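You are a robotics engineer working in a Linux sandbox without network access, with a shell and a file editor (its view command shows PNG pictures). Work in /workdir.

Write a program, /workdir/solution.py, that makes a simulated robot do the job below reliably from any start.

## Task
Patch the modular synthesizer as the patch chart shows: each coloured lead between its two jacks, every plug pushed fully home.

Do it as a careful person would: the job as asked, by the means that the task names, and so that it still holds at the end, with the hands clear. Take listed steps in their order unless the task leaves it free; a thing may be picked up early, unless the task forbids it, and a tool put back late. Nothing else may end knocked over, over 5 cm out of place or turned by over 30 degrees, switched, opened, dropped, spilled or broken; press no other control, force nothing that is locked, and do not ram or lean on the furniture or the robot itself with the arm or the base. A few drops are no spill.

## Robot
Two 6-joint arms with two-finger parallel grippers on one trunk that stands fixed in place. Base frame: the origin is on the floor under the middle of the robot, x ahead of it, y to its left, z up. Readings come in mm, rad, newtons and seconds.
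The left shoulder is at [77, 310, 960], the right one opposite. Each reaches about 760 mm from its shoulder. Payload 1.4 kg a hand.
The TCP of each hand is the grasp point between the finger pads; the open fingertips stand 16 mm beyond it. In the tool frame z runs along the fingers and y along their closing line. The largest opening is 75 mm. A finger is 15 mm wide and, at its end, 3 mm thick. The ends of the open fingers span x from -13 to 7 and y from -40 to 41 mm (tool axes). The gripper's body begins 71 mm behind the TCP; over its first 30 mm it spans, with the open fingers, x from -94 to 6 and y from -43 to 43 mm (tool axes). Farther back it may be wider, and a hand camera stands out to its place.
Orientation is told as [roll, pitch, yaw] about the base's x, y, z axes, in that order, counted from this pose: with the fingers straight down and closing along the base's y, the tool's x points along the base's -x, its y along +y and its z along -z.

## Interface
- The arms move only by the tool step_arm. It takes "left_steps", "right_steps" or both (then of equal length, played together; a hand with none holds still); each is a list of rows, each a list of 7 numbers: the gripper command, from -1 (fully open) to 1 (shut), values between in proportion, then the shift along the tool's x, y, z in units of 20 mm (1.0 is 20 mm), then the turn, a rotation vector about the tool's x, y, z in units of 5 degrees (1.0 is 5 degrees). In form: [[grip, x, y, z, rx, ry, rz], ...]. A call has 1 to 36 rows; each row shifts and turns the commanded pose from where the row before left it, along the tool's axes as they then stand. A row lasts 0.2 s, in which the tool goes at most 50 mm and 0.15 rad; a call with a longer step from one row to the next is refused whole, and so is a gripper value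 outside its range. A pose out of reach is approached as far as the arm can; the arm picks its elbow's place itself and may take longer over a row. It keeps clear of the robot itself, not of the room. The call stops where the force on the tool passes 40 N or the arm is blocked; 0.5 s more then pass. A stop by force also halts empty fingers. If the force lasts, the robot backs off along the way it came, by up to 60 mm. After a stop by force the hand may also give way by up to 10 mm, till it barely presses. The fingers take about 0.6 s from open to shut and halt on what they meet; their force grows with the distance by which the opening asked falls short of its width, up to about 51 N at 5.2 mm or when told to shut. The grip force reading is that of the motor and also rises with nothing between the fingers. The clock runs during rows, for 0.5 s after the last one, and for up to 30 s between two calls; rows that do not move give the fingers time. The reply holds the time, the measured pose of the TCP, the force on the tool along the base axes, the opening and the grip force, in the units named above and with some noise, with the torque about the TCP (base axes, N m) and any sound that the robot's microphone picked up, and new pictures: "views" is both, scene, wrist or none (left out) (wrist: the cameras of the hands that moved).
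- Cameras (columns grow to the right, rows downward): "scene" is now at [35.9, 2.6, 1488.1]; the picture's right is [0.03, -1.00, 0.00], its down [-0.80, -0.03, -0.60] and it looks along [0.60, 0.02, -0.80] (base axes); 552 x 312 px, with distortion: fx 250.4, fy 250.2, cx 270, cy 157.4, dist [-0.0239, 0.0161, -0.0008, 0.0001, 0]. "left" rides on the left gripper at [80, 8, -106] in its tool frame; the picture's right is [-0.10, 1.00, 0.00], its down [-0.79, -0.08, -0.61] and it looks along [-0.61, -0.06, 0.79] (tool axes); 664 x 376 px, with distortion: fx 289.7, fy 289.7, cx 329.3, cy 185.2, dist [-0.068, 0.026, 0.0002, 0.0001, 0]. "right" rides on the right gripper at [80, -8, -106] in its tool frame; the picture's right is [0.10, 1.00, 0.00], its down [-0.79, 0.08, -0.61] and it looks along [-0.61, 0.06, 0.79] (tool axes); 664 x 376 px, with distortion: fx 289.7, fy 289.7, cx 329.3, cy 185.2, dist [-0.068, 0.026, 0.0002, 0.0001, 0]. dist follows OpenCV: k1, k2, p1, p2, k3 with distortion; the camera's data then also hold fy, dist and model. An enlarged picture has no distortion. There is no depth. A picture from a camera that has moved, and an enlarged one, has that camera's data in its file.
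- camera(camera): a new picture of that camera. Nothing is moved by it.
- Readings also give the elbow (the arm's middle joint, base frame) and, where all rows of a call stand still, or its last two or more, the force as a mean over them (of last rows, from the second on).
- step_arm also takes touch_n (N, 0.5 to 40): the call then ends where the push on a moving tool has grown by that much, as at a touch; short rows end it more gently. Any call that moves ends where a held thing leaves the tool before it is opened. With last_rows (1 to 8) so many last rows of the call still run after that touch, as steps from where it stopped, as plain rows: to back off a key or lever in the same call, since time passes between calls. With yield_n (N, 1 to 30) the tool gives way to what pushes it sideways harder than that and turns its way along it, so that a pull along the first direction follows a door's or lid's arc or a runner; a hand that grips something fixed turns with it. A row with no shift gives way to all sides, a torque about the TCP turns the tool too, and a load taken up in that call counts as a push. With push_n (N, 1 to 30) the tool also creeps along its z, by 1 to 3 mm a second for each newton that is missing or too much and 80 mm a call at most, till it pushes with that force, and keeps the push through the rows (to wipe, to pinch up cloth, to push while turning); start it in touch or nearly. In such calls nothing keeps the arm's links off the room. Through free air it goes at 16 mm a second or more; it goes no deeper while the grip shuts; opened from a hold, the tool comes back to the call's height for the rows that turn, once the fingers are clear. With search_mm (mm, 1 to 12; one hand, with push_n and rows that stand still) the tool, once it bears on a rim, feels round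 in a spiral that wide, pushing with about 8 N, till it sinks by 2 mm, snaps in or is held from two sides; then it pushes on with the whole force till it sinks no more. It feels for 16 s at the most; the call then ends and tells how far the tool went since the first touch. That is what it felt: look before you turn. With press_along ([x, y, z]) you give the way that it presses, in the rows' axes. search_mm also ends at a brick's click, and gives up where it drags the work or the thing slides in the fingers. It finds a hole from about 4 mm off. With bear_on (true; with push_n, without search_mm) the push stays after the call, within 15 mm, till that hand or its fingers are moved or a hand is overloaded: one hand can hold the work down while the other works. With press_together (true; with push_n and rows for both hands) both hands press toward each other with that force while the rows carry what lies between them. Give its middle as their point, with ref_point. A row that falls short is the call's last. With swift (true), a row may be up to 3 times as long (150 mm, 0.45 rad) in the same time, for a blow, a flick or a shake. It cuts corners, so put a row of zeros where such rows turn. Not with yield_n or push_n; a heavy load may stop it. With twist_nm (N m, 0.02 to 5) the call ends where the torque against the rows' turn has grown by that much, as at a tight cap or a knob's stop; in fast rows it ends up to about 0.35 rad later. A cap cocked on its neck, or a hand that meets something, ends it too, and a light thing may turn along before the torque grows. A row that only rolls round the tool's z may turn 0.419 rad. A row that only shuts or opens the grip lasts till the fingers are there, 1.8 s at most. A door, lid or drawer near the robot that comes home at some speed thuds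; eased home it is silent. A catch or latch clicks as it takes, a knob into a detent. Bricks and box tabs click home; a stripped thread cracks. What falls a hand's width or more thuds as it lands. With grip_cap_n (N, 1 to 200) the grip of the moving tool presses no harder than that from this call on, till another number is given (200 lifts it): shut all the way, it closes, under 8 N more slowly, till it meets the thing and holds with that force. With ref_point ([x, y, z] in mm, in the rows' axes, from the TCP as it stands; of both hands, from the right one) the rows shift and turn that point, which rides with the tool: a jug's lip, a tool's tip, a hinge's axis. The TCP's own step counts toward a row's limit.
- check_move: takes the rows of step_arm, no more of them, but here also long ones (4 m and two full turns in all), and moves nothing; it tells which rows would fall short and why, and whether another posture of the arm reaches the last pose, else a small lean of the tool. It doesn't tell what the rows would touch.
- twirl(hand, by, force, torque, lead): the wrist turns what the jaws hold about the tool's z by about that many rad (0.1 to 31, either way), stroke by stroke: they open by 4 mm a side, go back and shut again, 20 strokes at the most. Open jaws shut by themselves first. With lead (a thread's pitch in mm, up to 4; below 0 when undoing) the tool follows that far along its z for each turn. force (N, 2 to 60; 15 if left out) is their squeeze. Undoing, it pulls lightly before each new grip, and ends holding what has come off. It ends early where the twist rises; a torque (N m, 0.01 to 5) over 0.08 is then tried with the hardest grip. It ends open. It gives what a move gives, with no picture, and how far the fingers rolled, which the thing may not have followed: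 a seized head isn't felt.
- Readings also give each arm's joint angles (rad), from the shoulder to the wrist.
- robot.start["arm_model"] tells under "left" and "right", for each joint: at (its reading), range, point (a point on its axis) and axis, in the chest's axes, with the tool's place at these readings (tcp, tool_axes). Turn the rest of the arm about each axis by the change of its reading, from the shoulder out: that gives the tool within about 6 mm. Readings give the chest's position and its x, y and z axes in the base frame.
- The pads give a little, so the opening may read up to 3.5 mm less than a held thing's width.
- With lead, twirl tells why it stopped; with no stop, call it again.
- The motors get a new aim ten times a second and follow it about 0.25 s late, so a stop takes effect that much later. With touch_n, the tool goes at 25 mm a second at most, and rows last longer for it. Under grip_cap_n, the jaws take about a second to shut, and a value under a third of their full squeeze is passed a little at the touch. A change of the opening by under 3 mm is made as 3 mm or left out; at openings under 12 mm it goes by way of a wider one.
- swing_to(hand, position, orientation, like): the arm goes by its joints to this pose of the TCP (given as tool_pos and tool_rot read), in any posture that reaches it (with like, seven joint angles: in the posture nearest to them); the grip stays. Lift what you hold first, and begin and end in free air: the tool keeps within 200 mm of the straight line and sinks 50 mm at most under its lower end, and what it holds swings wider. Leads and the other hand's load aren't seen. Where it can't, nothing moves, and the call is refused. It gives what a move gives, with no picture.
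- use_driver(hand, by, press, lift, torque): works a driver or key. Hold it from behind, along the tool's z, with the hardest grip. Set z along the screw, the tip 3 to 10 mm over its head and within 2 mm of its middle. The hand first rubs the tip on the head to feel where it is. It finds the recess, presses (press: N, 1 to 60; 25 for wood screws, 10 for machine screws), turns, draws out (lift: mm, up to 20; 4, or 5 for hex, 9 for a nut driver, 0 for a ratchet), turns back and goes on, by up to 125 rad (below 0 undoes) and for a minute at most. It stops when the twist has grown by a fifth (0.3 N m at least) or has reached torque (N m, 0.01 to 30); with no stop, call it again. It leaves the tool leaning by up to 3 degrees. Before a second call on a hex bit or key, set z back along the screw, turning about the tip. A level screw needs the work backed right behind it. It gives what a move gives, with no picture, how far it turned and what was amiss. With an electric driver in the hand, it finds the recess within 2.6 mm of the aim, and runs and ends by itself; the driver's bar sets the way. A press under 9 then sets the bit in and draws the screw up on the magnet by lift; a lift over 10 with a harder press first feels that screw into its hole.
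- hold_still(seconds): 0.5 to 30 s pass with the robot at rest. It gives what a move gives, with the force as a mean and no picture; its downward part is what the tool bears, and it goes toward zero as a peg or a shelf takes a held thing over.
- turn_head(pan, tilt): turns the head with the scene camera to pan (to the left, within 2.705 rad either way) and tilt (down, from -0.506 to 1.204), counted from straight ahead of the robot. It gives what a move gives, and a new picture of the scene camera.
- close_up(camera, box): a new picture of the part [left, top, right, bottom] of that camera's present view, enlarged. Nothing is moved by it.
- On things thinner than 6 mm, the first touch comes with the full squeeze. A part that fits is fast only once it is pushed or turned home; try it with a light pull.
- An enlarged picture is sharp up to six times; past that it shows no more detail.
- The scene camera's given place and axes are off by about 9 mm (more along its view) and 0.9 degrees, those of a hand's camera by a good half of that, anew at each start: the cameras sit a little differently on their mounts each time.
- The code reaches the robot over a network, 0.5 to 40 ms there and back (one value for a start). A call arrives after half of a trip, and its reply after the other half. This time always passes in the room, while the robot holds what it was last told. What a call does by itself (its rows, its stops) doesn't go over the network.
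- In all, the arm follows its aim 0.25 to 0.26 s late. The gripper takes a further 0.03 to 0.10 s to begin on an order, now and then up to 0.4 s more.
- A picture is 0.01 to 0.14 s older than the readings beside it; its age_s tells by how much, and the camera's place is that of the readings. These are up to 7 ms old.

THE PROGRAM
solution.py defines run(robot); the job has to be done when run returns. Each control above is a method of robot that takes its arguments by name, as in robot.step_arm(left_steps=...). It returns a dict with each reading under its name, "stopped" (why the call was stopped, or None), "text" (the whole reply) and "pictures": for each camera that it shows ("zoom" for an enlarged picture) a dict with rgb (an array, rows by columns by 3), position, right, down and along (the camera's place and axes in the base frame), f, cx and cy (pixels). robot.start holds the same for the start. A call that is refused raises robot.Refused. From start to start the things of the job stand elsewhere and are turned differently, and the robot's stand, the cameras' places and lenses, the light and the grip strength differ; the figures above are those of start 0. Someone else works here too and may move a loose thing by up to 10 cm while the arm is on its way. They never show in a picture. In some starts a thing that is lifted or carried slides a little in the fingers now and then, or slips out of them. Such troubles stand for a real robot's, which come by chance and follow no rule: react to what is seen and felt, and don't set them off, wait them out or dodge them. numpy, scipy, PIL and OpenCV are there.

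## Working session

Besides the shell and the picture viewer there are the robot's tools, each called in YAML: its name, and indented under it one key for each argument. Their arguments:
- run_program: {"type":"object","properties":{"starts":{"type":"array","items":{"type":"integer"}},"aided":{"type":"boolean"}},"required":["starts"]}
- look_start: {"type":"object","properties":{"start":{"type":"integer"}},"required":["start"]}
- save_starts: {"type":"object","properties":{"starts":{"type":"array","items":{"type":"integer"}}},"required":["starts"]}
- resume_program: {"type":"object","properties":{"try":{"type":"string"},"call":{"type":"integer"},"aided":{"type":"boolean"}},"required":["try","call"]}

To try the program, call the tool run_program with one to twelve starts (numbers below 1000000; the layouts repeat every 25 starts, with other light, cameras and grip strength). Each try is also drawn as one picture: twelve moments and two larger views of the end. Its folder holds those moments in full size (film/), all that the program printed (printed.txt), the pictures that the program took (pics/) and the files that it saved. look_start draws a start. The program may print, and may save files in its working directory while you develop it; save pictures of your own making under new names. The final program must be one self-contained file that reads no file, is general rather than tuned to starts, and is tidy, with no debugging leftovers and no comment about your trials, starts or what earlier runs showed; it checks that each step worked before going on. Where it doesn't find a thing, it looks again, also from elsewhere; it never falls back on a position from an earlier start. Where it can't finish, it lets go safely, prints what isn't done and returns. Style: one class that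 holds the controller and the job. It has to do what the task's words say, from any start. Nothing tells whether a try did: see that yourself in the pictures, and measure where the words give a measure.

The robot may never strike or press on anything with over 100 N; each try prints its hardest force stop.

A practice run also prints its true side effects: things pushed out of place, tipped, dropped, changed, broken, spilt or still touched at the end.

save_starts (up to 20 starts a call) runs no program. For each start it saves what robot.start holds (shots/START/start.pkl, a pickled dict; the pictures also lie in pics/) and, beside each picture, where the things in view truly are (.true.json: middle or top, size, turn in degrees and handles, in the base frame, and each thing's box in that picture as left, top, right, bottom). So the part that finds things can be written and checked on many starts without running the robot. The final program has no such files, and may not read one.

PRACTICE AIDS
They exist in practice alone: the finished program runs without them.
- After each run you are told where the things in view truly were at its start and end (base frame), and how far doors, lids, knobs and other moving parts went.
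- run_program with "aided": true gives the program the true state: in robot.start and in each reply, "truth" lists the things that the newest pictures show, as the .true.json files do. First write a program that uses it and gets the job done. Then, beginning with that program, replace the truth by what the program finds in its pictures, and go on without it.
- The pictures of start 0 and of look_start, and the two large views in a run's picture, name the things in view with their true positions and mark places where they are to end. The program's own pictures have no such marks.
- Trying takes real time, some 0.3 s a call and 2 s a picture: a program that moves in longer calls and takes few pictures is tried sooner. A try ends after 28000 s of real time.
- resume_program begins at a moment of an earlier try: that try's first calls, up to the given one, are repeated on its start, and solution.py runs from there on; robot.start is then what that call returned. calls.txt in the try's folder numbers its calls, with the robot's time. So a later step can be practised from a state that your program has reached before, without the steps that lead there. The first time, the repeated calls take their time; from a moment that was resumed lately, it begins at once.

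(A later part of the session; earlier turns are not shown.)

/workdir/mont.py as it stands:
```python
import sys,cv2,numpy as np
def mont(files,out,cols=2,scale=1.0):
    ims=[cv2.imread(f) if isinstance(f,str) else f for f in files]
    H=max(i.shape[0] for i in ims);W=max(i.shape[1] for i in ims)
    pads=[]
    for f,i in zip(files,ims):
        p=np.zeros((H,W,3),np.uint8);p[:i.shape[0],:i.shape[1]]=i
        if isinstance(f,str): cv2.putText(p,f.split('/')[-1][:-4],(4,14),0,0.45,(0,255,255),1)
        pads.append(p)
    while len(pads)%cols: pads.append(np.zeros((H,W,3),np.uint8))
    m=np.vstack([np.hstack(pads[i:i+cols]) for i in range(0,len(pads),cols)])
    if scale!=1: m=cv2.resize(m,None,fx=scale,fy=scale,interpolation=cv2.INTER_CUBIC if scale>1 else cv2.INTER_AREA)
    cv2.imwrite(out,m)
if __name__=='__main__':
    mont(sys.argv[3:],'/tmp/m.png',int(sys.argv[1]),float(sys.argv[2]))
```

```bash
cd /workdir; ls runs | tail -12; python3 /tmp/t.py 025_start10; python3 /tmp/t.py 025_start4; python3 /tmp/t.py 025_start6
```

```text
022_start21
022_start6
023_start6
024_start6
025_start0
025_start10
025_start2
025_start21
025_start4
025_start5
025_start6
025_start7
== /workdir/runs/025_start10

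22 t21 LAY_LEAD green right [211.0, -156.0, -2.0, 30.0, 39.0] 42 67.0 False..
33 t44 TAKE_PLUG green right [-43.0, -170.0, 18.0, -0.0, 180.0].. -> True START 7.. h.. S13/0 -> 4.465
53 t68 SEAT right 7 4.465490187823555.. <59 heard: snap> S23/2.5
63 t81 LAY_LEAD green right [-97.0, -186.0, -3.0, -54.0, 24.0] 32 67.0 False..
74 t101 TAKE_PLUG green right [-67.0, 8.0, 18.0, 84.0, 180.0].. -> True START 4.. h.. S13/0 -> 4.934
94 t127 SEAT right 4 4.93405957736883.. <100 heard: snap> S23/2.9
104 t141 LAY_LEAD yellow left [212.0, 157.0, -2.0, -30.0, 39.0] 42 67.0 False..
115 t164 TAKE_PLUG yellow left [-47.0, 170.0, 18.0, -0.0, 180.0].. -> True START 2 <123 right hand out of reach, approached as far as the arm ca> PUT
130 t186 TAKE_PLUG yellow left [-29.0, 119.0, 18.0, -0.0, 180.0].. -> True START 2 <138 right hand out of reach, approached as far as the arm ca> PUT
145 t209 TAKE_PLUG yellow left [-29.0, 131.0, 18.0, -0.0, 180.0].. -> True START 2 <153 right hand out of reach, approached as far as the arm ca> PUT
160 t232 TAKE_PLUG yellow left [-28.0, 151.0, 18.0, 6.0, 180.0].. -> True START 2 <168 right hand out of reach, approached as far as the arm ca> PUT
175 t255 TAKE_PLUG yellow left [-34.0, 162.0, 18.0, 6.0, 180.0].. -> True START 2 <183 right hand out of reach, approached as far as the arm ca> PUT
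190 t278 TAKE_PLUG yellow left [-33.0, 98.0, 18.0, -6.0, 180.0].. -> True START 1 <198 right hand out of reach, approached as far as the arm ca> PUT
205 t301 TAKE_PLUG yellow left [-34.0, 179.0, 18.0, -0.0, 180.0].. -> True START 2 <213 right hand out of reach, approached as far as the arm ca> PUT
220 t325 LAY_LEAD yellow left [-94.0, 129.0, -3.0, -6.0, 24.0] 32 67.0 False..
231 t340 TAKE_PLUG yellow left [-46.0, 82.0, 18.0, -18.0, 180.0].. -> True START 1 <239 right hand out of reach, approached as far as the arm ca> PUT
246 t363 TAKE_PLUG yellow left [-34.0, 117.0, 18.0, -6.0, 180.0].. -> True START 2 <254 right hand out of reach, approached as far as the arm ca> PUT
261 t386 TAKE_PLUG yellow left [-35.0, 84.0, 18.0, -12.0, 180.0].. -> True START 1 <269 right hand out of reach, approached as far as the arm ca> PUT
276 t410 LAY_LEAD yellow left [-106.0, 202.0, -3.0, 18.0, 24.0] 32 67.0 False..
287 t426 TAKE_PLUG yellow left [-38.0, 67.0, 18.0, -0.0, 180.0].. -> True START 2 <295 right hand out of reach, approached as far as the arm ca> PUT
302 t450 LAY_LEAD blue right [203.0, -66.0, -1.0, 54.0, 48.0] 54 77.0 False..
313 t475 TAKE_PLUG blue right [-45.0, -170.0, 18.0, -0.0, 180.0].. -> True START 8.. h.. S13/0 -> 5.331
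333 t498 SEAT right 8 5.331855559227382.. S23/3.3 S26/0.5
344 t516 SEAT right 8 0.8282604001592517.... <353 heard: snap> S23/0
357 t536 TAKE_PLUG blue right [-63.0, -244.0, 9.0, -48.0, 180.0].. -> True START 6.. h..... S13/0 -> 5.505
383 t563 SEAT right 6 5.5057611104508055.. <389 heard: snap> S23/3.5
393 t576 LAY_LEAD red left [203.0, 66.0, -1.0, -54.0, 48.0] 54 77.0 False..
404 t600 TAKE_PLUG red left [-45.0, 173.0, 18.0, -0.0, 180.0].. -> True START 0 <412 right hand out of reach, approached as far as the arm ca> PUT
stopped early
== /workdir/runs/025_start4

22 t20 LAY_LEAD green right [214.0, -157.0, -2.0, 30.0, 42.0] 42 67.0 False..
33 t44 TAKE_PLUG green right [-48.0, -172.0, 18.0, -6.0, 180.0].. -> True START 7.. h.. <50  11 (left hand):  blocked > S13/0 -> 5.219
53 t65 SEAT right 7 5.219366303243113.... <62  9 (left hand):  blocked > S23/3.2
68 t82 SEAT right 7 2.7211450860236255.... <77 heard: snap> S23/0.7
81 t103 TAKE_PLUG green right [-63.0, -244.0, 9.0, -60.0, 180.0].. -> True START 4.. h..... S13/0 -> 4.448
107 t131 SEAT right 4 4.448242278491085.. <113 heard: snap> S23/2.4
117 t144 LAY_LEAD yellow left [200.0, 157.0, -2.0, -36.0, 45.0] 42 77.0 False..
128 t168 TAKE_PLUG yellow left [-42.0, 168.0, 18.0, -0.0, 180.0].. -> True START 2 <136 right hand out of reach, approached as far as the arm ca> PUT
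143 t191 TAKE_PLUG yellow left [-35.0, 119.0, 18.0, -0.0, 180.0].. -> True START 2 <152 right hand out of reach, approached as far as the arm ca>. PUT
159 t216 TAKE_PLUG yellow left [-31.0, 139.0, 18.0, -0.0, 180.0].. -> True START 2 <168 right hand out of reach, approached as far as the arm ca>. PUT
175 t240 TAKE_PLUG yellow left [-28.0, 149.0, 18.0, -0.0, 180.0].. -> True START 2 <184 right hand out of reach, approached as far as the arm ca>. PUT
191 t264 TAKE_PLUG yellow left [-32.0, 99.0, 18.0, -6.0, 180.0].. -> True START 1 <200 right hand out of reach, approached as far as the arm ca>. PUT
207 t288 TAKE_PLUG yellow left [-31.0, 120.0, 18.0, -0.0, 180.0].. -> True START 2 <216 right hand out of reach, approached as far as the arm ca>. PUT
223 t312 TAKE_PLUG yellow left [-30.0, 87.0, 18.0, -12.0, 180.0].. -> True START 1 <232 right hand out of reach, approached as far as the arm ca>. PUT
239 t336 TAKE_PLUG yellow left [-37.0, 179.0, 18.0, -0.0, 180.0].. -> True START 2 <248 right hand out of reach, approached as far as the arm ca>. PUT
255 t361 TAKE_PLUG yellow left [-133.0, 136.0, 9.0, -6.0, 180.0] <256 left hand out of reach, approached as far as the arm can> -> False
261 t370 LAY_LEAD yellow left [-91.0, 139.0, -3.0, 6.0, 24.0] 32 67.0 False..
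272 t387 TAKE_PLUG yellow left [-49.0, 69.0, 18.0, -24.0, 180.0].. -> True START 1 <280 right hand out of reach, approached as far as the arm ca> PUT
287 t411 TAKE_PLUG yellow left [-131.0, 110.0, 9.0, -18.0, 180.0] <288 left hand out of reach, approached as far as the arm can> -> False
293 t420 TAKE_PLUG yellow left [-133.0, 182.0, 9.0, 24.0, 180.0] <294 left hand out of reach, approached as far as the arm can> -> False
299 t429 LAY_LEAD blue right [204.0, -66.0, -1.0, 54.0, 48.0] 54 77.0 False..
310 t452 TAKE_PLUG blue right [-52.0, -169.0, 18.0, -0.0, 180.0].. -> True START 8.. h... S13/0 -> 5.332
332 t477 SEAT right 8 5.332815813464839.. <338 heard: snap> S23/3.3
342 t491 TAKE_PLUG blue right [-61.0, -240.0, 9.0, -48.0, 180.0].. -> True START 6.. h.. S13/0 -> 1.916
362 t517 SEAT right 6 1.9163487475373984.. <368 heard: snap> S23/0
372 t530 LAY_LEAD red right [214.0, 24.0, -1.0, 54.0, 48.0] 54 67.0 False..
383 t556 TAKE_PLUG red right [-49.0, -171.0, 18.0, -0.0, 180.0].. -> True START 5.. h.. S13/0 -> 4.851
403 t580 SEAT right 5 4.851883622831441.. <409 heard: snap> S23/2.9
413 t593 LAY_LEAD red left [-89.0, -165.0, -2.0, -66.0, 42.0] 32 77.0 False..
424 t615 LAY_LEAD red left [-75.0, -5.0, -2.0, 30.0, 27.0] 42 57.0 False..
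stopped early
== /workdir/runs/025_start6

22 t20 LAY_LEAD yellow left [210.0, 157.0, -2.0, -30.0, 33.0] 42 67.0 False..
33 t43 TAKE_PLUG yellow left [-31.0, 172.0, 18.0, -0.0, 180.0]... -> True START 2.. h.. S13/0 -> 5.270
54 t67 SEAT left 2 5.2704875809876555.. S23/3.3 <61 heard: snap> S26/1.9
65 t85 LAY_LEAD yellow left [-91.0, 188.0, -3.0, 48.0, 24.0] 32 67.0 False..
76 t101 TAKE_PLUG yellow left [-29.0, 147.0, 18.0, 12.0, 180.0].. -> True START 1.. h.... S13/0 -> 6.620
100 t126 SEAT left 1 6.62057035870771.. <106 heard: snap> S23/4.6
110 t140 LAY_LEAD green right [203.0, -155.0, -2.0, 36.0, 45.0] 42 77.0 False..
121 t163 TAKE_PLUG green left [-46.0, -167.0, 18.0, -0.0, 180.0]... -> True START 7.. h... S13/0 -> 6.262
144 t189 SEAT left 7 6.262657679502546.. S23/4.3 S26/1.0 S29/0.8
156 t210 SEAT right 7 3.792382433730893.... <165 heard: snap> S23/1.8
169 t231 TAKE_PLUG green left [-65.0, -246.0, 9.0, -60.0, 180.0].. -> True START 4.. h.. S13/0 -> 5.955
189 t257 SEAT left 4 5.955448380624471.. <195 heard: snap> S23/4.0
199 t270 LAY_LEAD red left [201.0, 66.0, -2.0, -60.0, 42.0] 54 77.0 False..
210 t293 TAKE_PLUG red left [-33.0, 177.0, 18.0, 6.0, 180.0].. -> True START 0.. h...... S13/0 -> 5.866
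238 t319 SEAT left 0 5.86626785063617.... S23/3.9 S26/1.8 <249 heard: snap> S29/0
253 t345 TAKE_PLUG red left [-42.0, 241.0, 9.0, 30.0, 180.0].. -> True START 5.. h.. S13/0 -> 6.669
273 t369 SEAT left 5 6.669020997962397.. <279 heard: snap> S26/4.7
283 t382 LAY_LEAD blue left [219.0, -19.0, -1.0, -54.0, 48.0] 54 57.0 False..
294 t406 TAKE_PLUG blue left [-40.0, 181.0, 18.0, -0.0, 180.0].. -> True START 6.. h...... S13/0. h... S13/0 -> 3.721
333 t442 SEAT left 6 3.7212538930677983.. <339 heard: snap> S23/1.7
343 t455 LAY_LEAD blue right [-115.0, 88.0, -3.0, 60.0, 24.0] 32 97.0 False..
354 t476 LAY_LEAD blue right [-99.0, 10.0, -3.0, -30.0, 24.0] 32 107.0 False..
365 t496 TAKE_PLUG blue right [-33.0, -166.0, 18.0, -12.0, 180.0].. -> True START 8 <373 left hand out of reach, approached as far as the arm can> PUT
380 t520 TAKE_PLUG blue right [-44.0, -115.0, 18.0, 12.0, 180.0].. -> True START 8 <388 left hand out of reach, approached as far as the arm can> PUT
395 t544 TAKE_PLUG blue right [-44.0, -119.0, 18.0, 12.0, 180.0]... -> True START 8 <404 left hand out of reach, approached as far as the arm can> PUT
411 t568 LAY_LEAD blue right [-102.0, -133.0, -3.0, -12.0, 24.0] 32 67.0 False..
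422 t583 LAY_LEAD blue left [-83.0, -109.0, -3.0, -102.0, 24.0] 42 67.0 False.. <427  1 (left hand): the held thing left the tool; >
433 t599 TAKE_PLUG blue right [-38.0, -116.0, 18.0, 24.0, 180.0].. -> False
442 t613 TAKE_PLUG blue right [-39.0, -114.0, 18.0, 24.0, 180.0].. -> False
stopped early
```

```bash
cd /workdir; cat part1.py
```

```text
import itertools
from collections import namedtuple

import cv2
import numpy as np
from numpy.linalg import norm
from scipy.optimize import least_squares
from scipy.spatial.transform import Rotation

SIDE = {'left': 1, 'right': -1}
OTHER = {'left': 'right', 'right': 'left'}
UP = np.array([0.0, 0.0, 1.0])
FINGERS_DOWN = np.diag([-1.0, 1.0, -1.0])
TIP = np.array([1.5, 0.0, 16.0])
HEEL = np.array([7.0, 0.0, 16.0])
MAX_STRETCH, MAX_LAG, HOVER = 510.0, 200.0, 40.0
JOINT_STIFFNESS = np.array([72.0, 75, 76, 9.7, 9.5, 10])
JOINT_PLAY = np.array([4.0, 8, 5, 6, 3, 2]) / 1000

PITCH, JACK_Z, CASE_H, CASE_D = 33.0, 30.0, 68.0, 84.0
LIGHT = np.array([1, 1, 0, 0, 0, 1, 1, 0, 0, 0], bool)
JACK_Y = (4.5 - np.arange(10)) * PITCH
BOARD_Z, TABLE_Z = -4.0, -13.0
HUES = {'red': (355, 17, 0.14), 'yellow': (56, 18, 0.22), 'green': (138, 32, 0.07), 'blue': (222, 20, 0.14)}
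PLUG_W, PLUG_L, PIN_L, CONE_L, CABLE_L = 12.0, 28.0, 14.0, 9.0, 260.0
PLUG_MIDDLE = np.array([-PLUG_L / 2, 0, 0])


def turn(vector):
    return cv2.Rodrigues(np.array(vector, float))[0]


def turn_of(R):
    return Rotation.from_matrix(R).as_rotvec()


def pose(R=np.eye(3), p=(0, 0, 0)):
    T = np.eye(4)
    T[:3, :3], T[:3, 3] = R, p
    return T


def inv(T):
    return pose(T[:3, :3].T, -T[:3, :3].T @ T[:3, 3])


def apply(T, points):
    return np.asarray(points, float) @ T[:3, :3].T + T[:3, 3]


def nudge(T, x):
    return T @ pose(turn(x[:3]), x[3:6])


def shifted(T, by):
    return pose(T[:3, :3], T[:3, 3] + by)


def attitude(heading, tilt, roll=0.0):
    """Tool axes: fingers leaning from the vertical toward a heading, then rolled (degrees)."""
    heading, tilt, roll = np.radians([heading, tilt, roll])
    return turn([0, 0, heading]) @ turn([0, -tilt, 0]) @ FINGERS_DOWN @ turn([0, 0, roll])


def heading_of(T):
    return np.degrees(np.arctan2(T[1, 0], T[0, 0]))


def level(T):
    return pose(turn([0, 0, np.radians(heading_of(T))]), T[:3, 3])


def hand_points(width):
    """Points on the gripper's outside, in its own axes; the first eight are on the fingertips' ends and sides."""
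    points = [(x, side * (width / 2 + out), 16 - back)
              for back, front, out in ((0, -4, 0), (0, -4, 3), (20, -18, 10), (30, -25, 13), (45, -37, 18), (70, -72, 26))
              for x in (front, 7) for side in (1, -1)]
    points += itertools.product((-94, -60, -27, 6), (-43, 0, 43), (-62, -90))
    points += [(-44 + 33 * np.cos(a), 33 * np.sin(a), z) for a in np.arange(8) * np.pi / 4 for z in (-120, -200)]
    points += [(88 + x, y, -117 + z) for x, z in ((19, 0), (-19, 0), (0, 19), (0, -19), (-50, 0)) for y in (-22, 22)]
    return np.array(points, float)


def finger_hulls(width):
    points = np.r_[hand_points(width)[:24], [(x, side * width / 2, -54) for x in (-72, 7) for side in (1, -1)]]
    return points[::2], points[1::2]


def box_distance(points, low, high):
    beyond = np.maximum(np.subtract(low, points), points - high)
    return norm(np.maximum(beyond, 0), axis=-1) + np.minimum(beyond.max(-1), 0)


def link_frames(q, side):
    steps = [((0, 0, 0), (0, 0, -side), q[0]), ((20, 0, 0), (0, 1, 0), q[1]),
             ((0, 0, 264), (0, 1, 0), q[2] - np.pi / 2), ((245, 0, 60), (0, 1, 0), q[3]),
             ((74, 0, 0), (0, 0, side), q[4] - np.pi / 2), ((0, 0, 0), (-side, 0, 0), q[5])]
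    T, frames, axes = np.eye(4), [], []
    for offset, axis, angle in steps:
        T = T @ pose(turn(np.multiply(axis, angle)), offset)
        frames.append(T)
        axes.append(T[:3, :3] @ axis)
    return frames, axes


def forward(q, side):
    return link_frames(q, side)[0][5] @ pose([[0, 0, 1], [0, 1, 0], [-1, 0, 0]], (166.3, 0, -44.4))


def gravity_torques(q, side):
    frames, axes = link_frames(q, side)
    masses = [(1, 1.5, (0, 0, 132)), (2, 1.0, (122, 0, 30)), (3, 0.8, (60, 0, 20)), (5, 0.9, (76, 0, 0))]
    torque = np.zeros(6)
    for link, mass, centre in masses:
        centre = apply(frames[link], centre)
        for j in range(link + 1):
            arm = centre - frames[j][:3, 3]
            torque[j] += mass * 9.81e-3 * (axes[j][1] * arm[0] - axes[j][0] * arm[1])
    return torque


def inverse(T, side):
    """Joint angles and shoulder-to-wrist distance for one or many tool poses in the arm's frame."""
    R = T[..., :3, :3]
    w = T[..., :3, 3] + R @ np.array([-44.4, 0, -166.3])
    a = np.arctan2(w[..., 1], w[..., 0])
    c, s, z = np.cos(a), np.sin(a), R[..., 2]
    pitch = np.arctan2(-z[..., 2], z[..., 0] * c + z[..., 1] * s)
    r = np.hypot(w[..., 0], w[..., 1]) - 20 - 74 * np.cos(pitch)
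    h = w[..., 2] + 74 * np.sin(pitch)
    stretch, upper, fore = np.hypot(r, h), 264, np.hypot(245, 60)
    bend = np.arccos(np.clip((np.minimum(stretch, 514) ** 2 - upper ** 2 - fore ** 2) / (2 * upper * fore), -1, 1))
    q1 = np.arctan2(r, h) - np.arctan2(fore * np.sin(bend), upper + fore * np.cos(bend))
    q2 = bend + np.arctan2(60, 245)
    q4 = np.pi / 2 + side * np.arcsin(np.clip(z[..., 1] * c - z[..., 0] * s, -1, 1))
    x0 = -np.stack([c * np.sin(pitch), s * np.sin(pitch), np.cos(pitch)], -1)
    q5 = -side * np.arctan2((np.cross(x0, R[..., 0]) * z).sum(-1), (x0 * R[..., 0]).sum(-1))
    return np.stack([-side * a, q1, q2, pitch + np.pi / 2 - q1 - q2, q4, q5], -1), stretch


def camera_pose(picture):
    axes = np.array([picture['right'], picture['down'], picture['along']]).T
    return pose(Rotation.from_matrix(axes).as_matrix(), picture['position'])


def project(picture, P):
    """Pixels of points given in the camera's frame."""
    P = np.asarray(P, float)
    z = np.maximum(P[..., 2], 1e-3)
    x, y = P[..., 0] / z, P[..., 1] / z
    if 'dist' in picture:
        k1, k2, p1, p2, k3 = picture['dist']
        r2 = np.minimum(x * x + y * y, 4.0)
        g = 1 + r2 * (k1 + r2 * (k2 + r2 * k3))
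        x, y = x * g + 2 * p1 * x * y + p2 * (r2 + 2 * x * x), y * g + p1 * (r2 + 2 * y * y) + 2 * p2 * x * y
    return np.stack([x * picture['f'] + picture['cx'], y * picture.get('fy', picture['f']) + picture['cy']], -1)


def sample(image, uv, fill=np.nan):
    uv = np.clip(uv, -1e4, 1e4).astype(np.float32)
    out = cv2.remap(image, uv.reshape(-1, uv.shape[-2], 2), None, cv2.INTER_LINEAR,
                    borderMode=cv2.BORDER_CONSTANT, borderValue=(fill,) * 4)
    return out.reshape(uv.shape[:-1] + image.shape[2:])


def brightness(picture):
    if 'grey' not in picture:
        picture['grey'] = cv2.GaussianBlur(np.log(picture['rgb'].astype(np.float32).mean(2) + 20), (0, 0), 0.8)
    return picture['grey']


def synth_edges():
    """Rows of point, tangent, way to the brighter side, and whether that side is known."""
    rows = []
    for i in np.flatnonzero(LIGHT[:-1] != LIGHT[1:]):
        y, bright = JACK_Y[i] - PITCH / 2, 1 if LIGHT[i] else -1
        rows += [(0, y, z, 0, 0, 1, 0, bright, 0, 1) for z in np.arange(4, 66, 3)]
        rows += [(x, y, CASE_H, 1, 0, 0, 0, bright, 0, 1) for x in np.arange(4, 82, 4)]
    for y, light in zip(JACK_Y, LIGHT):
        for a in np.linspace(0, 2 * np.pi, 8 if light else 16, endpoint=False):
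            c, s = np.cos(a), np.sin(a)
            if light:
                rows.append((-0.6, y + 2.2 * c, JACK_Z + 2.2 * s, 0, -s, c, 0, c, s, 1))
            else:
                rows.append((0, y + 7.75 * c, JACK_Z + 7.75 * s, 0, -s, c, 0, -c, -s, 1))
        for d in (-11, 0, 11):
            rows.append((0, y + d, CASE_H, 0, 1, 0, 0, 0, 1, 0))
            if light:
                rows.append((CASE_D, y + d, CASE_H, 0, 1, 0, -1, 0, 0, 0))
    return np.array(rows, float)


SYNTH_EDGES = synth_edges()


def find_edges(picture, image, T, edges, reach, least):
    """Look across each model edge for the nearest strong step in the image."""
    uv, ahead, aside = (project(picture, apply(T, edges[:, :3] + 0.2 * d)) for d in (0, edges[:, 3:6], edges[:, 6:9]))
    normal = (ahead - uv)[:, ::-1] * [1, -1]
    normal /= norm(normal, axis=1)[:, None] + 1e-9
    normal *= np.where((normal * (aside - uv)).sum(1) < 0, -1, 1)[:, None]
    k = np.arange(-np.ceil(reach) - 1, np.ceil(reach) + 1.1, 0.5)
    line = uv[:, None] + k[:, None] * normal[:, None]
    profile = sum(sample(image, line + d * normal[:, None, ::-1] * [1, -1]) for d in (-1, 0, 1)) / 3
    slope, k = np.nan_to_num(profile[:, 4:] - profile[:, :-4]), k[3:-3]
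    slope = np.where(edges[:, 9:] > 0, slope, np.abs(slope))
    before, here, after = slope[:, :-2], slope[:, 1:-1], slope[:, 2:]
    peaks = np.where((here >= before) & (here > after), here, 0)
    best = np.arange(len(edges)), (peaks * np.exp(-0.5 * (k / reach) ** 2)).argmax(1)
    offset = k[best[1]] + 0.25 * (before - after)[best] / np.minimum((before - 2 * here + after)[best], -1e-6)
    return peaks[best] > least, normal, uv + offset[:, None] * normal


def track_synth(picture, T, reaches=(5, 3, 2, 1.2, 1)):
    """Refine the synth's pose in the camera; also gives how many edge points agree, and their share."""
    leads = (np.max([tinted(picture, colour) for colour in HUES], 0) > 0.9).astype(np.float32)
    hidden = cv2.dilate(cv2.erode(leads, np.ones((3, 3))), np.ones((7, 7))) + picture.get('fingers', 0)
    start, eye, edges = T, inv(T)[:3, 3], SYNTH_EDGES
    if eye[2] < CASE_H + 12:
        edges = edges[edges[:, 0] < 1]
    if eye[0] > -15:
        edges = edges[edges[:, 2] >= CASE_H]
    for reach in reaches:
        shown = sample(hidden, project(picture, apply(T, edges[:, :3])), 1) < 0.1
        if shown.sum() < 30:
            return T, 0, 0.0
        scale = picture['f'] / np.median(apply(T, edges[shown, :3])[:, 2])
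        seen, normal, found = find_edges(picture, brightness(picture), T, edges, max(reach * scale, 2), 0.05)
        seen &= shown

        def misfit(x):
            return ((project(picture, apply(nudge(T, x), edges[seen, :3])) - found[seen]) * normal[seen]).sum(1)

        def cost(x):
            D = inv(start) @ nudge(T, x)
            return np.r_[misfit(x) / max(0.3, 0.25 * reach * scale), turn_of(D[:3, :3]) / 0.03, D[:3, 3] / 10]

        x = least_squares(cost, np.zeros(6), loss='cauchy', x_scale=[0.005] * 3 + [1] * 3, ftol=1e-5).x
        agree = int((np.abs(misfit(x)) < max(0.7, 0.3 * scale)).sum())
        T = nudge(T, x)
    return T, agree, agree / shown.sum()


def detail(image, size):
    return image - 0.7 * cv2.GaussianBlur(image, (0, 0), size)


def search_panel(picture, T, span=70):
    """Slide the front panel's pattern over the picture to get the synth's rough pose in the camera."""
    def grid(margin):
        y, z = np.meshgrid(164 + margin - np.arange(0, 330 + 2 * margin, 2),
                           CASE_H - 1 + margin - np.arange(0, CASE_H + 2 * margin, 2))
        return np.stack([0 * y, y, z], -1)

    _, y, z = np.moveaxis(grid(0), -1, 0)
    module = ((165 - y) // PITCH).astype(int)
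    radius = np.hypot(y - JACK_Y[module], z - JACK_Z)
    pattern = np.select([radius < 2.4, radius < 7.75, LIGHT[module], z > 43], [0, 1, 0.85, 0.25], 0)
    pattern = detail(cv2.GaussianBlur(pattern.astype(np.float32), (0, 0), 0.75), 6)
    image = cv2.GaussianBlur(brightness(picture), (0, 0), picture['f'] / max(T[2, 3], 100))
    points, best = grid(span), (-1, T)
    for roll in np.linspace(-0.15, 0.15, 7):
        for yaw in (-0.1, 0, 0.1):
            for depth in (-36, -24, -12, 0, 12, 24, 36):
                U = nudge(T, [roll, 0, yaw, depth, 0, 0])
                flat = sample(image, project(picture, apply(U, points)), float(image.mean()))
                _, score, _, (a, b) = cv2.minMaxLoc(cv2.matchTemplate(detail(flat, 6), pattern, cv2.TM_CCOEFF_NORMED))
                if score > best[0]:
                    best = score, nudge(U, [0, 0, 0, 0, span - 2 * a, span - 2 * b])
    return best[1]


def search_top(picture, camera, heights):
    """Places in the room, best first, where the picture shows the pattern of the synth's top."""
    y, x = np.meshgrid(163.5 - np.arange(0, 330, 3), CASE_D - 1.5 - np.arange(0, CASE_D, 3))
    module = ((165 - y) // PITCH).astype(int)
    knob = np.hypot(y - JACK_Y[module], x - 65) < 8
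    pattern = cv2.GaussianBlur(np.where(knob, 1 - LIGHT[module], LIGHT[module]).astype(np.float32), (0, 0), 1)
    y, x = np.meshgrid(598.5 - np.arange(0, 1200, 3), 758.5 - np.arange(0, 510, 3))
    image, found = brightness(picture), []
    for height in heights:
        for yaw in np.radians(np.arange(-30, 31, 3)):
            U = pose(turn([0, 0, yaw]), (0, 0, height))
            points = apply(inv(camera) @ U, np.stack([x, y, 0 * x + CASE_H], -1))
            flat = sample(image, project(picture, points), float(image.mean()))
            _, score, _, (a, b) = cv2.minMaxLoc(cv2.matchTemplate(flat, pattern, cv2.TM_CCOEFF_NORMED))
            found.append((score, U @ pose(p=(760 - 3 * b - CASE_D, 600 - 3 * a - 165, 0))))
    return [T for _, T in sorted(found, key=lambda item: -item[0])]


def find_fingertip(picture, expected):
    """Pixel of the dark, pointed fingertip near a point given in the camera's frame."""
    image, mm = brightness(picture), picture['f'] / expected[2]
    u, v = project(picture, expected)
    half = int(9 * mm)
    a, b = np.meshgrid(*[np.arange(-half, half + 1) / mm] * 2)
    inside = (b > 0) & (np.abs(a) < 1.2 + 0.15 * b)
    outside = (b < 0) | (np.abs(a) > 2.5 + 0.7 * b)
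    near = np.hypot(a, b) < 9
    kernel = (outside & near) / (outside & near).sum() - (inside & near) / (inside & near).sum()
    score = cv2.filter2D(image, -1, kernel.astype(np.float32), borderType=cv2.BORDER_REPLICATE)
    columns, rows = np.meshgrid(np.arange(image.shape[1]), np.arange(image.shape[0]))
    _, contrast, _, (u, v) = cv2.minMaxLoc(np.where(np.hypot(columns - u, rows - v) < 20 * mm, score, 0))
    window = np.hypot(columns - u, rows - v) < 5 * mm
    dark = window & (image < np.mean(np.percentile(image[window], [8, 70])))
    if contrast < 0.15 or not dark.any():
        return None
    top = np.percentile(rows[dark], 1)
    return np.array([columns[dark & (rows < top + 0.8 * mm)].mean(), top])


def tinted(picture, colour):
    """How surely each pixel has a lead's colour, after balancing on the picture's grey parts."""
    if 'hsv' not in picture:
        rgb = cv2.GaussianBlur(picture['rgb'].astype(np.float32), (0, 0), 0.6)
        lit = rgb[::3, ::3].reshape(-1, 3)
        lit = np.r_[lit[(lit.max(1) > 50) & (lit.max(1) < 240)], np.ones((1, 3), np.float32)]
        tint = lit / lit.mean(1, keepdims=True)
        white = np.median(tint, 0)
        for _ in range(2):
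            spread = np.abs(tint - white).max(1)
            white = np.median(tint[spread <= np.median(spread)], 0)
        unclipped = np.clip((255 - rgb.max(2, keepdims=True)) / 25, 0, 1)
        picture['hsv'] = cv2.split(cv2.cvtColor(rgb / (1 + (white - 1) * unclipped), cv2.COLOR_RGB2HSV))
    if colour not in picture:
        hue, saturation, value = picture['hsv']
        middle, width, palest = HUES[colour]
        vivid = np.clip((saturation * value / (value + 15) - palest) / 0.15, 0, 1)
        picture[colour] = vivid * np.clip((width - np.abs((hue - middle + 180) % 360 - 180)) / 6 + 0.5, 0, 1)
    return picture[colour]


def read_chart(picture):
    """The two jacks of each colour, from the chart's row of dots; None where that row isn't made out."""
    dots, ring = [], np.array([(np.cos(a), np.sin(a)) for a in np.arange(24) * np.pi / 12])
    for colour in HUES:
        image, found = tinted(picture, colour), []
        depth = cv2.GaussianBlur(cv2.distanceTransform((image > 0.5).astype(np.uint8), cv2.DIST_L2, 5), (0, 0), 1.2)
        while len(found) < 7 and depth.max() > 1.8:
            _, radius, _, middle = cv2.minMaxLoc(depth)
            cv2.circle(depth, middle, int(2 * radius) + 2, 0, -1)
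            if sample(image, middle + (1.4 * radius + 2) * ring, 1).mean() < 0.25:
                found.append((*middle, colour))
        dots += found
    dots.sort()
    uv, grey = np.array([dot[:2] for dot in dots], float), brightness(picture)
    best, chart = 0.8, None
    for first, last in itertools.combinations(range(len(dots)), 2):
        along = uv[last] - uv[first]
        length = norm(along)
        if length < 80:
            continue
        along /= length
        row = [i for i in range(first, last + 1) if abs((uv[i] - uv[first]) @ [-along[1], along[0]]) < length / 70]
        if sorted(dots[i][2] for i in row) != sorted(2 * list(HUES)):
            continue
        gaps = np.diff(uv[row] @ along)
        steps = gaps / np.median(gaps)
        if np.abs(steps - steps.round()).max() > 0.25 or steps.min() < 0.5:
            continue
        slots = np.r_[0, np.cumsum(steps.round())].astype(int)
        for shift in range(len(LIGHT) - slots[-1]):
            curve = np.polyfit(slots + shift, uv[row], 2)
            beside = np.arange(len(LIGHT))[:, None] + [-0.36, 0.36]
            shade = sample(grey, np.stack([np.polyval(c, beside) for c in curve.T], -1), 0).mean(1)
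            match = np.corrcoef(shade, LIGHT)[0, 1]
            if match > best:
                best, chart = match, {c: [int(s + shift) for i, s in zip(row, slots) if dots[i][2] == c] for c in HUES}
    return chart


def plug_surface():
    """Points on a plug's rounded body: the origin is the pin's foot, and x runs along the pin."""
    radius = 1.6
    a, b = np.meshgrid(*[np.linspace(0, np.pi / 2, 4)] * 2)
    corner = radius * np.stack([np.cos(a) * np.cos(b), np.sin(a) * np.cos(b), np.sin(b)], -1).reshape(-1, 3)
    corner += np.array([PLUG_L, PLUG_W, PLUG_W]) / 2 - radius
    return np.concatenate([corner * signs for signs in itertools.product((1, -1), repeat=3)]) + PLUG_MIDDLE


PLUG_SURFACE = plug_surface()
PLUG_TAIL = np.array([(x, r * np.cos(a), r * np.sin(a)) for x, r in ((-PLUG_L, 4.5), (-PLUG_L - CONE_L - 4, 2.0))
                      for a in np.arange(12) * np.pi / 6])


def flatten(picture, image, camera, middle, half):
    """The image as it falls on the level plane through a point, at 1 mm a pixel; rows run along y."""
    x, y = np.meshgrid(*[np.arange(-size, size + 1.0) for size in half])
    return sample(image, project(picture, apply(inv(camera), np.stack([x, y, 0 * x], -1) + middle)), 0)


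def plug_pattern(eye, heading):
    """Weights that add up to one over a plug's outline on the plane of its axis, and to minus one round it."""
    mask = np.zeros((101, 101), np.uint8)
    for part in (PLUG_TAIL, PLUG_SURFACE):
        points = (part - PLUG_MIDDLE) @ turn([0, 0, heading]).T
        points = (eye + (points - eye) * eye[2] / (eye[2] - points[:, 2:]))[:, :2]
        cv2.fillConvexPoly(mask, cv2.convexHull(np.int32((points + 50) * 8)), 1, shift=3)
    x, y = np.meshgrid(*[np.arange(-50, 51)] * 2)
    along, across = x * np.cos(heading) + y * np.sin(heading), y * np.cos(heading) - x * np.sin(heading)
    away = cv2.distanceTransform(1 - mask, cv2.DIST_L2, 3)
    inside = mask > 0
    around = ((away > 0.5) & (away < 4) & (along > -PLUG_L / 2 - CONE_L)) * 1.0
    around += (away > 2) & (away < 10) & (along > 0) & (np.abs(across) < 8)
    return (inside / inside.sum() - around / around.sum()).astype(np.float32)


def find_plugs(picture, image, camera, middle, half, headings=np.radians(np.arange(-180, 180, 6))):
    """Scores and poses of the plugs that lie with their axis in the level plane through a point, best first."""
    flat = flatten(picture, image, camera, middle, np.add(half, 50))
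    thick = cv2.morphologyEx(cv2.morphologyEx(flat, cv2.MORPH_CLOSE, np.ones((3, 3))), cv2.MORPH_OPEN,
                             cv2.getStructuringElement(cv2.MORPH_ELLIPSE, (11, 11)))
    flat = 0.6 * thick + 0.4 * flat
    scores = np.array([cv2.matchTemplate(flat, plug_pattern(camera[:3, 3] - middle, heading), cv2.TM_CCORR)
                       for heading in headings])
    best, found = scores.max(0), []
    while best.max() > 0.3 and len(found) < 3:
        _, score, _, (a, b) = cv2.minMaxLoc(best)
        R = turn([0, 0, headings[scores[:, b, a].argmax()]])
        found.append((score, pose(R, middle + np.array([a - half[0], b - half[1], 0]) + R[:, 0] * PLUG_L / 2)))
        x, y = np.meshgrid(np.arange(best.shape[1]) - a, np.arange(best.shape[0]) - b)
        best[(np.abs(x * R[0, 0] + y * R[1, 0] + 8) < 36) & (np.abs(x * R[0, 1] + y * R[1, 1]) < 11)] = 0
    return found


def trace_cable(picture, image, camera, plug, height):
    """Points, 5 mm apart, along the cable that leaves a plug, as far as it shows on the plane at that height."""
    eye, point = camera[:3, 3], apply(plug, [-PLUG_L - CONE_L, 0, 0])
    point = eye + (point - eye) * (eye[2] - height) / (eye[2] - point[2])
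    heading, path, doubt = np.arctan2(-plug[1, 0], -plug[0, 0]), [], 0
    bends = np.radians(np.arange(-36, 37, 4))
    while len(path) < 52 and doubt < 3:
        ways = np.stack([np.cos(heading + bends), np.sin(heading + bends), 0 * bends], -1)[:, None]
        ahead, aside = point + ways * np.arange(3, 13)[:, None], ways[..., [1, 0, 2]] * [-1, 1, 0]
        shade = {d: sample(image, project(picture, apply(inv(camera), ahead + d * aside)), 0).mean(1)
                 for d in (-4, -1, 0, 1, 4)}
        line = (shade[-1] + shade[0] + shade[1]) / 3
        i = (line - 0.25 * (shade[-4] + shade[4]) - 0.25 * bends ** 2).argmax()
        doubt = doubt + 1 if line[i] < 0.25 else 0
        heading, point = heading + bends[i], point + 5 * ways[i, 0]
        path.append(point)
    return np.array(path[:len(path) - doubt]).reshape(-1, 3)


def with_glare(picture, image, size):
    """Count white glare as colour where colour borders on it from two sides."""
    glare = np.clip((picture['rgb'].min(2).astype(np.float32) - 190) / 25, 0, 1)
    return np.maximum(image, glare * cv2.morphologyEx(np.clip(2 * image, 0, 1), cv2.MORPH_CLOSE, np.ones((size, size))))


def fit_plug(picture, colour, start, spread, reaches=(3, 2, 1, 0.6, 0.6)):
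    """Fit a plug's outline near a pose in the camera; gives its pose and the share of the outline that agrees."""
    T, scale = start, picture['f'] / start[2, 3]
    image = with_glare(picture, tinted(picture, colour), int(16 * scale))
    hidden = picture.get('fingers', 0 * image)
    rgb = cv2.GaussianBlur(picture['rgb'].astype(np.float32), (0, 0), 0.7)
    for reach in reaches:
        corners = project(picture, apply(T, PLUG_SURFACE))
        hull = cv2.convexHull(corners.astype(np.float32), returnPoints=False).ravel()
        hull = np.r_[hull, hull[0]]
        way = np.r_[0, np.cumsum(norm(np.diff(corners[hull], axis=0), axis=1))]
        points = np.stack([np.interp(np.linspace(0, way[-1], 90), way, c) for c in PLUG_SURFACE[hull].T], -1)
        uv = project(picture, apply(T, points))
        normal = np.gradient(uv, axis=0)[:, ::-1] * [1, -1]
        normal *= np.sign((normal * (uv - uv.mean(0))).sum()) / norm(normal, axis=1)[:, None]
        span = max(reach * scale, 2.5)
        k = np.arange(-np.ceil(span) - 4, np.ceil(span) + 4.1, 0.5)
        line = uv[:, None] + k[:, None] * normal[:, None]
        shade, share = sample(rgb, line, 0), sample(image, line, 0)
        step = norm(shade[:, 8:-4] - shade[:, 4:-8], axis=2)
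        leaves = np.clip(share[:, :-12] - share[:, 12:], 0, 1)
        before, here, after, k = step[:, :-2], step[:, 1:-1], step[:, 2:], k[7:-7]
        peaks = np.where((here >= before) & (here > after), np.sqrt(here) * leaves[:, 1:-1], 0)
        best = np.arange(len(uv)), (peaks * np.exp(-0.5 * (k / span) ** 2)).argmax(1)
        offset = k[best[1]] + 0.25 * (before - after)[best] / np.minimum((before - 2 * here + after)[best], -1e-6)
        shown, found = sample(hidden, uv, 1) < 0.5, uv + offset[:, None] * normal
        seen = shown & (peaks[best] > 1.5) & (sample(image, found + 3 * scale * normal, 0) < 0.6)

        def misfit(x):
            return ((project(picture, apply(nudge(T, x), points[seen])) - found[seen]) * normal[seen]).sum(1) / scale

        def cost(x):
            D = pose(p=-PLUG_MIDDLE) @ inv(start) @ nudge(T, x) @ pose(p=PLUG_MIDDLE)
            bounded = 2 * np.arcsinh(misfit(x) / (0.25 * reach)) / (1 + np.abs(misfit(x)) / reach) ** 0.5
            return np.r_[bounded / 4, np.r_[turn_of(D[:3, :3]), D[:3, 3]] / spread]

        x = least_squares(cost, np.zeros(6), x_scale=[0.03] * 3 + [1] * 3, ftol=1e-5).x
        agree = (np.abs(misfit(x)) < max(0.3, 0.7 / scale)).sum() / max(shown.sum(), 50)
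        T = nudge(T, x)
    return T, agree


def match_plug(picture, colour, start, spread, changes):
    """The best of the fits that begin from several guesses: turns about the plug's middle, and shifts."""
    middle, best = pose(p=PLUG_MIDDLE), (start, 0)
    for change in changes:
        fit = fit_plug(picture, colour, nudge(start @ middle, change) @ inv(middle), spread)
        if fit[1] > best[1] + 0.05:
            best = fit
        if best[1] > 0.7:
            break
    return best
```

```bash
cd /workdir; grep -h "out of reach" runs/025_*/printed.txt | cut -c1-330 | awk '{$2="";print}' | sort | uniq -c | sort -rn | head -20; cat an.py; cat mock.py
```

```text
      4 >  right hand out of reach, approached as far as the arm can: row 14 (row 14: the arm would meet the other arm; short by 13.0 mm and 0.0 rad)
      3 >  right hand out of reach, approached as far as the arm can: row 1 (row 1: the arm would meet the other arm; short by 7.0 mm and 0.0 rad)
      2 >  right hand out of reach, approached as far as the arm can: row 14 (row 14: the arm would meet the other arm; short by 15.0 mm and 0.0 rad)
      2 >  right hand out of reach, approached as far as the arm can: row 1 (row 1: the arm would meet the other arm; short by 9.0 mm and 0.0 rad)
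      2 >  right hand out of reach, approached as far as the arm can: row 1 (row 1: the arm would meet the other arm; short by 10.0 mm and 0.0 rad)
      1 >  right hand out of reach, approached as far as the arm can: row 15 (row 15: the arm would meet the other arm; short by 24.0 mm and 0.0 rad)
      1 >  right hand out of reach, approached as far as the arm can: row 15 (row 15: the arm would meet the other arm; short by 21.0 mm and 0.0 rad)
      1 >  right hand out of reach, approached as far as the arm can: row 14 (row 14: the arm would meet the other arm; short by 5.0 mm and 0.017 rad)
      1 >  right hand out of reach, approached as far as the arm can: row 14 (row 14: the arm would meet the other arm; short by 4.0 mm and 0.0 rad)
      1 >  right hand out of reach, approached as far as the arm can: row 14 (row 14: the arm would meet the other arm; short by 24.0 mm and 0.0 rad)
      1 >  right hand out of reach, approached as far as the arm can: row 14 (row 14: the arm would meet the other arm; short by 11.0 mm and 0.0 rad)
      1 >  right hand out of reach, approached as far as the arm can: row 14 (row 14: the arm would meet the other arm; short by 10.0 mm and 0.0 rad)
      1 >  right hand out of reach, approached as far as the arm can: row 12 (row 12: the arm would meet the other arm; short by 9.0 mm and 0.0 rad)
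      1 >  left hand out of reach, approached as far as the arm can: row 15 (row 15: the arm would meet the other arm; short by 15.0 mm and 0.0 rad)
      1 >  left hand out of reach, approached as far as the arm can: row 14 (row 14: the arm would meet the robot's body; short by 8.0 mm and 0.0 rad)
      1 >  left hand out of reach, approached as far as the arm can: row 14 (row 14: the arm would meet the robot's body; short by 12.0 mm and 0.0 rad)
      1 >  left hand out of reach, approached as far as the arm can: row 13 (row 13: the arm would meet the robot's body; short by 9.0 mm and 0.0 rad)
      1 >  left hand out of reach, approached as far as the arm can: row 13 (row 13: the arm would meet the other arm; short by 6.0 mm and 0.0 rad)
      1 >  left hand out of reach, approached as far as the arm can: row 13 (row 13: the arm would meet the other arm; short by 4.0 mm and 0.0 rad)
      1 >  left hand out of reach, approached as far as the arm can: row 13 (row 13: the arm would meet the other arm; short by 12.0 mm and 0.0 rad)
import pickle,glob,sys,time
exec(open('/workdir/core.py').read())
from mont import mont
np.set_printoptions(suppress=True,linewidth=200,precision=2)
def load(d):
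    if not d.startswith('runs'): d=sorted(glob.glob(f'/workdir/runs/*{d}*'))[-1]
    return pickle.load(open(d+'/log.pkl','rb'))
def pic(e):
    p=dict(list(e['pictures'].values())[0]);p['rgb']=cv2.imdecode(p['png'],1);return p
def ctl(L,e):
    p=Patcher.__new__(Patcher);p.__dict__.update(pickle.loads(e['vars']));p.state=e['state'];p.views=dict(L['start'].get('pictures',{}));return p
def bgr(p,label=None):
    im=p['rgb'][...,::-1].copy()
    if label: cv2.putText(im,str(label),(4,14),0,.5,(0,255,255),1)
    return im
def dots(im,uv,col=(0,255,0),r=1):
    for u in np.reshape(uv,(-1,2)):
        if np.abs(u).max()<1e4: cv2.circle(im,(int(round(u[0])),int(round(u[1]))),r,col,-1)
    return im
def sheet(L,ns=None,cols=3,scale=1,flip=True):
    ims=[]
    for e in L['log']:
        if 'pictures' in e and (ns is None or e['n'] in ns):
            p=pic(e)
            if flip and e['kw'].get('camera') in('left','right'): p['rgb']=p['rgb'][::-1,::-1]
            ims.append(bgr(p,f"{e['n']} {e['tag']}"))
    mont(ims,'/tmp/m.png',cols,scale)
import sys,pickle,glob
src=open('/workdir/core.py').read()+open('/workdir/dev.py').read()+'\nRESUME=None\nN0=0\n'
exec(src)
np.set_printoptions(suppress=True,linewidth=200,precision=2)
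L=pickle.load(open(sorted(glob.glob(f'/workdir/runs/*{sys.argv[1]}*'))[-1]+'/log.pkl','rb'))
e=[e for e in L['log'] if e['n']==6][0]
P=dict(list(e['pictures'].values())[0]);P['rgb']=cv2.imdecode(P['png'],1)
V=pickle.loads(e['vars'])
class R:
    class Refused(Exception): pass
    def __init__(s):
        s.start=L['start'];s.st={k:v for k,v in s.start.items() if k!='pictures'};s.w=11.1;s.rows=0
        s.T={h:pose(Rotation.from_euler('xyz',s.st[h+'_tool_rot']).as_matrix()@FINGERS_DOWN,s.st[h+'_tool_pos']) for h in SIDE}
    def step_arm(s,**k):
        n=set()
        for h in SIDE:
            rows=k.get(h+'_steps')
            if rows is None: continue
            assert 1<=len(rows)<=36;n.add(len(rows))
            for r in rows:
                assert np.linalg.norm(r[1:4])*20<=50 and np.linalg.norm(r[4:])*np.radians(5)<=.15,r
                s.T[h]=nudge(s.T[h],np.r_[np.radians(5)*np.array(r[4:]),20*np.array(r[1:4])])
                q,st=inverse(inv(s.p.base[h])@s.T[h],SIDE[h])
                lo,hi=s.p.limits[h]
                if st>515.5 or (q<lo-.04).any() or (q>hi+.04).any(): print('!!!!! row out of reach',h,st,q)
                t=apply(inv(s.p.synth)@s.T[h],hand_points(20)) if s.p.synth is not None else None
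                if t is not None and s.p.robot.tag not in("stroke","ease"):
                    d=box_distance(t,(0,-177,-50),(84,177,68)).min()
                    if d<0: print('!!!!! in synth',h,d)
            s.st=dict(s.st);s.st[h+'_tool_pos']=s.T[h][:3,3].copy();s.st[h+'_tool_rot']=Rotation.from_matrix(s.T[h][:3,:3]@FINGERS_DOWN).as_euler('xyz')
            s.st[h+'_gripper_width']=max((1-rows[-1][0])*37.5,2 if LAST.get('in')=='lay_lead' else 11.1)
        assert len(n)==1
        s.st['time']+=.2*n.pop()+.5
        return dict(s.st,text='heard: snap' if len(k.get('left_steps',[]))>13 and LAST.get('in')=='seat' else '',stopped=None)
r0=R();r=Logged(r0);p=r.p=r0.p=Patcher(r)
p.park();p.synth=p.board=V['synth'];p.head=V['head'];p.chart={'red': [0, 5], 'yellow': [1, 2], 'green': [4, 7], 'blue': [6, 8]};p.overview=P
p.loose={c:p.find_loose(c) for c in HUES}
p.find_fingertips=lambda h:True
p.sight_synth=lambda h,g=None:LAST.__setitem__('S',p.synth) or p.synth
p.sight_cable=lambda h,c,pt,w:pt
p.sight_plug=lambda h,c,g:g
p.sight_held=lambda h,c:p.HOLD
p.measure_arms()
sp=p.start_plug
def start_plug(*a):
    p.pin_place=lambda *a:np.array([7.,0,0]);return sp(*a)
p.start_plug=start_plug
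lay,pin=p.lay_lead,p.plug_in
def lay_lead(c,h,*a):
    lay(c,h,*a);s=SIDE[h]
    p.loose[c]=[p.synth@pose(turn([0,0,.1]),(-20,250*s,-7)),p.synth@pose(turn([0,0,-.3]),(-60,300*s,-7))]
    m=tinted(p.overview,c)>.2;m=cv2.dilate(m.astype(np.uint8),np.ones((3,3)))>0;p.overview['rgb'][m]=128;[p.overview.pop(k,0) for k in ['hsv',*HUES]]
def plug_in(c,h,plug,j):
    pin(c,h,plug,j);p.gaps[j]=0;p.loose[c]=[x for x in p.loose[c] if x is not plug]
p.lay_lead,p.plug_in=lay_lead,plug_in
p.survey=lambda:p.park() or True
p.turn_head=lambda *a:None
p.patch();print(p.gaps,p.seated,p.state['time'],len(r.log))
```

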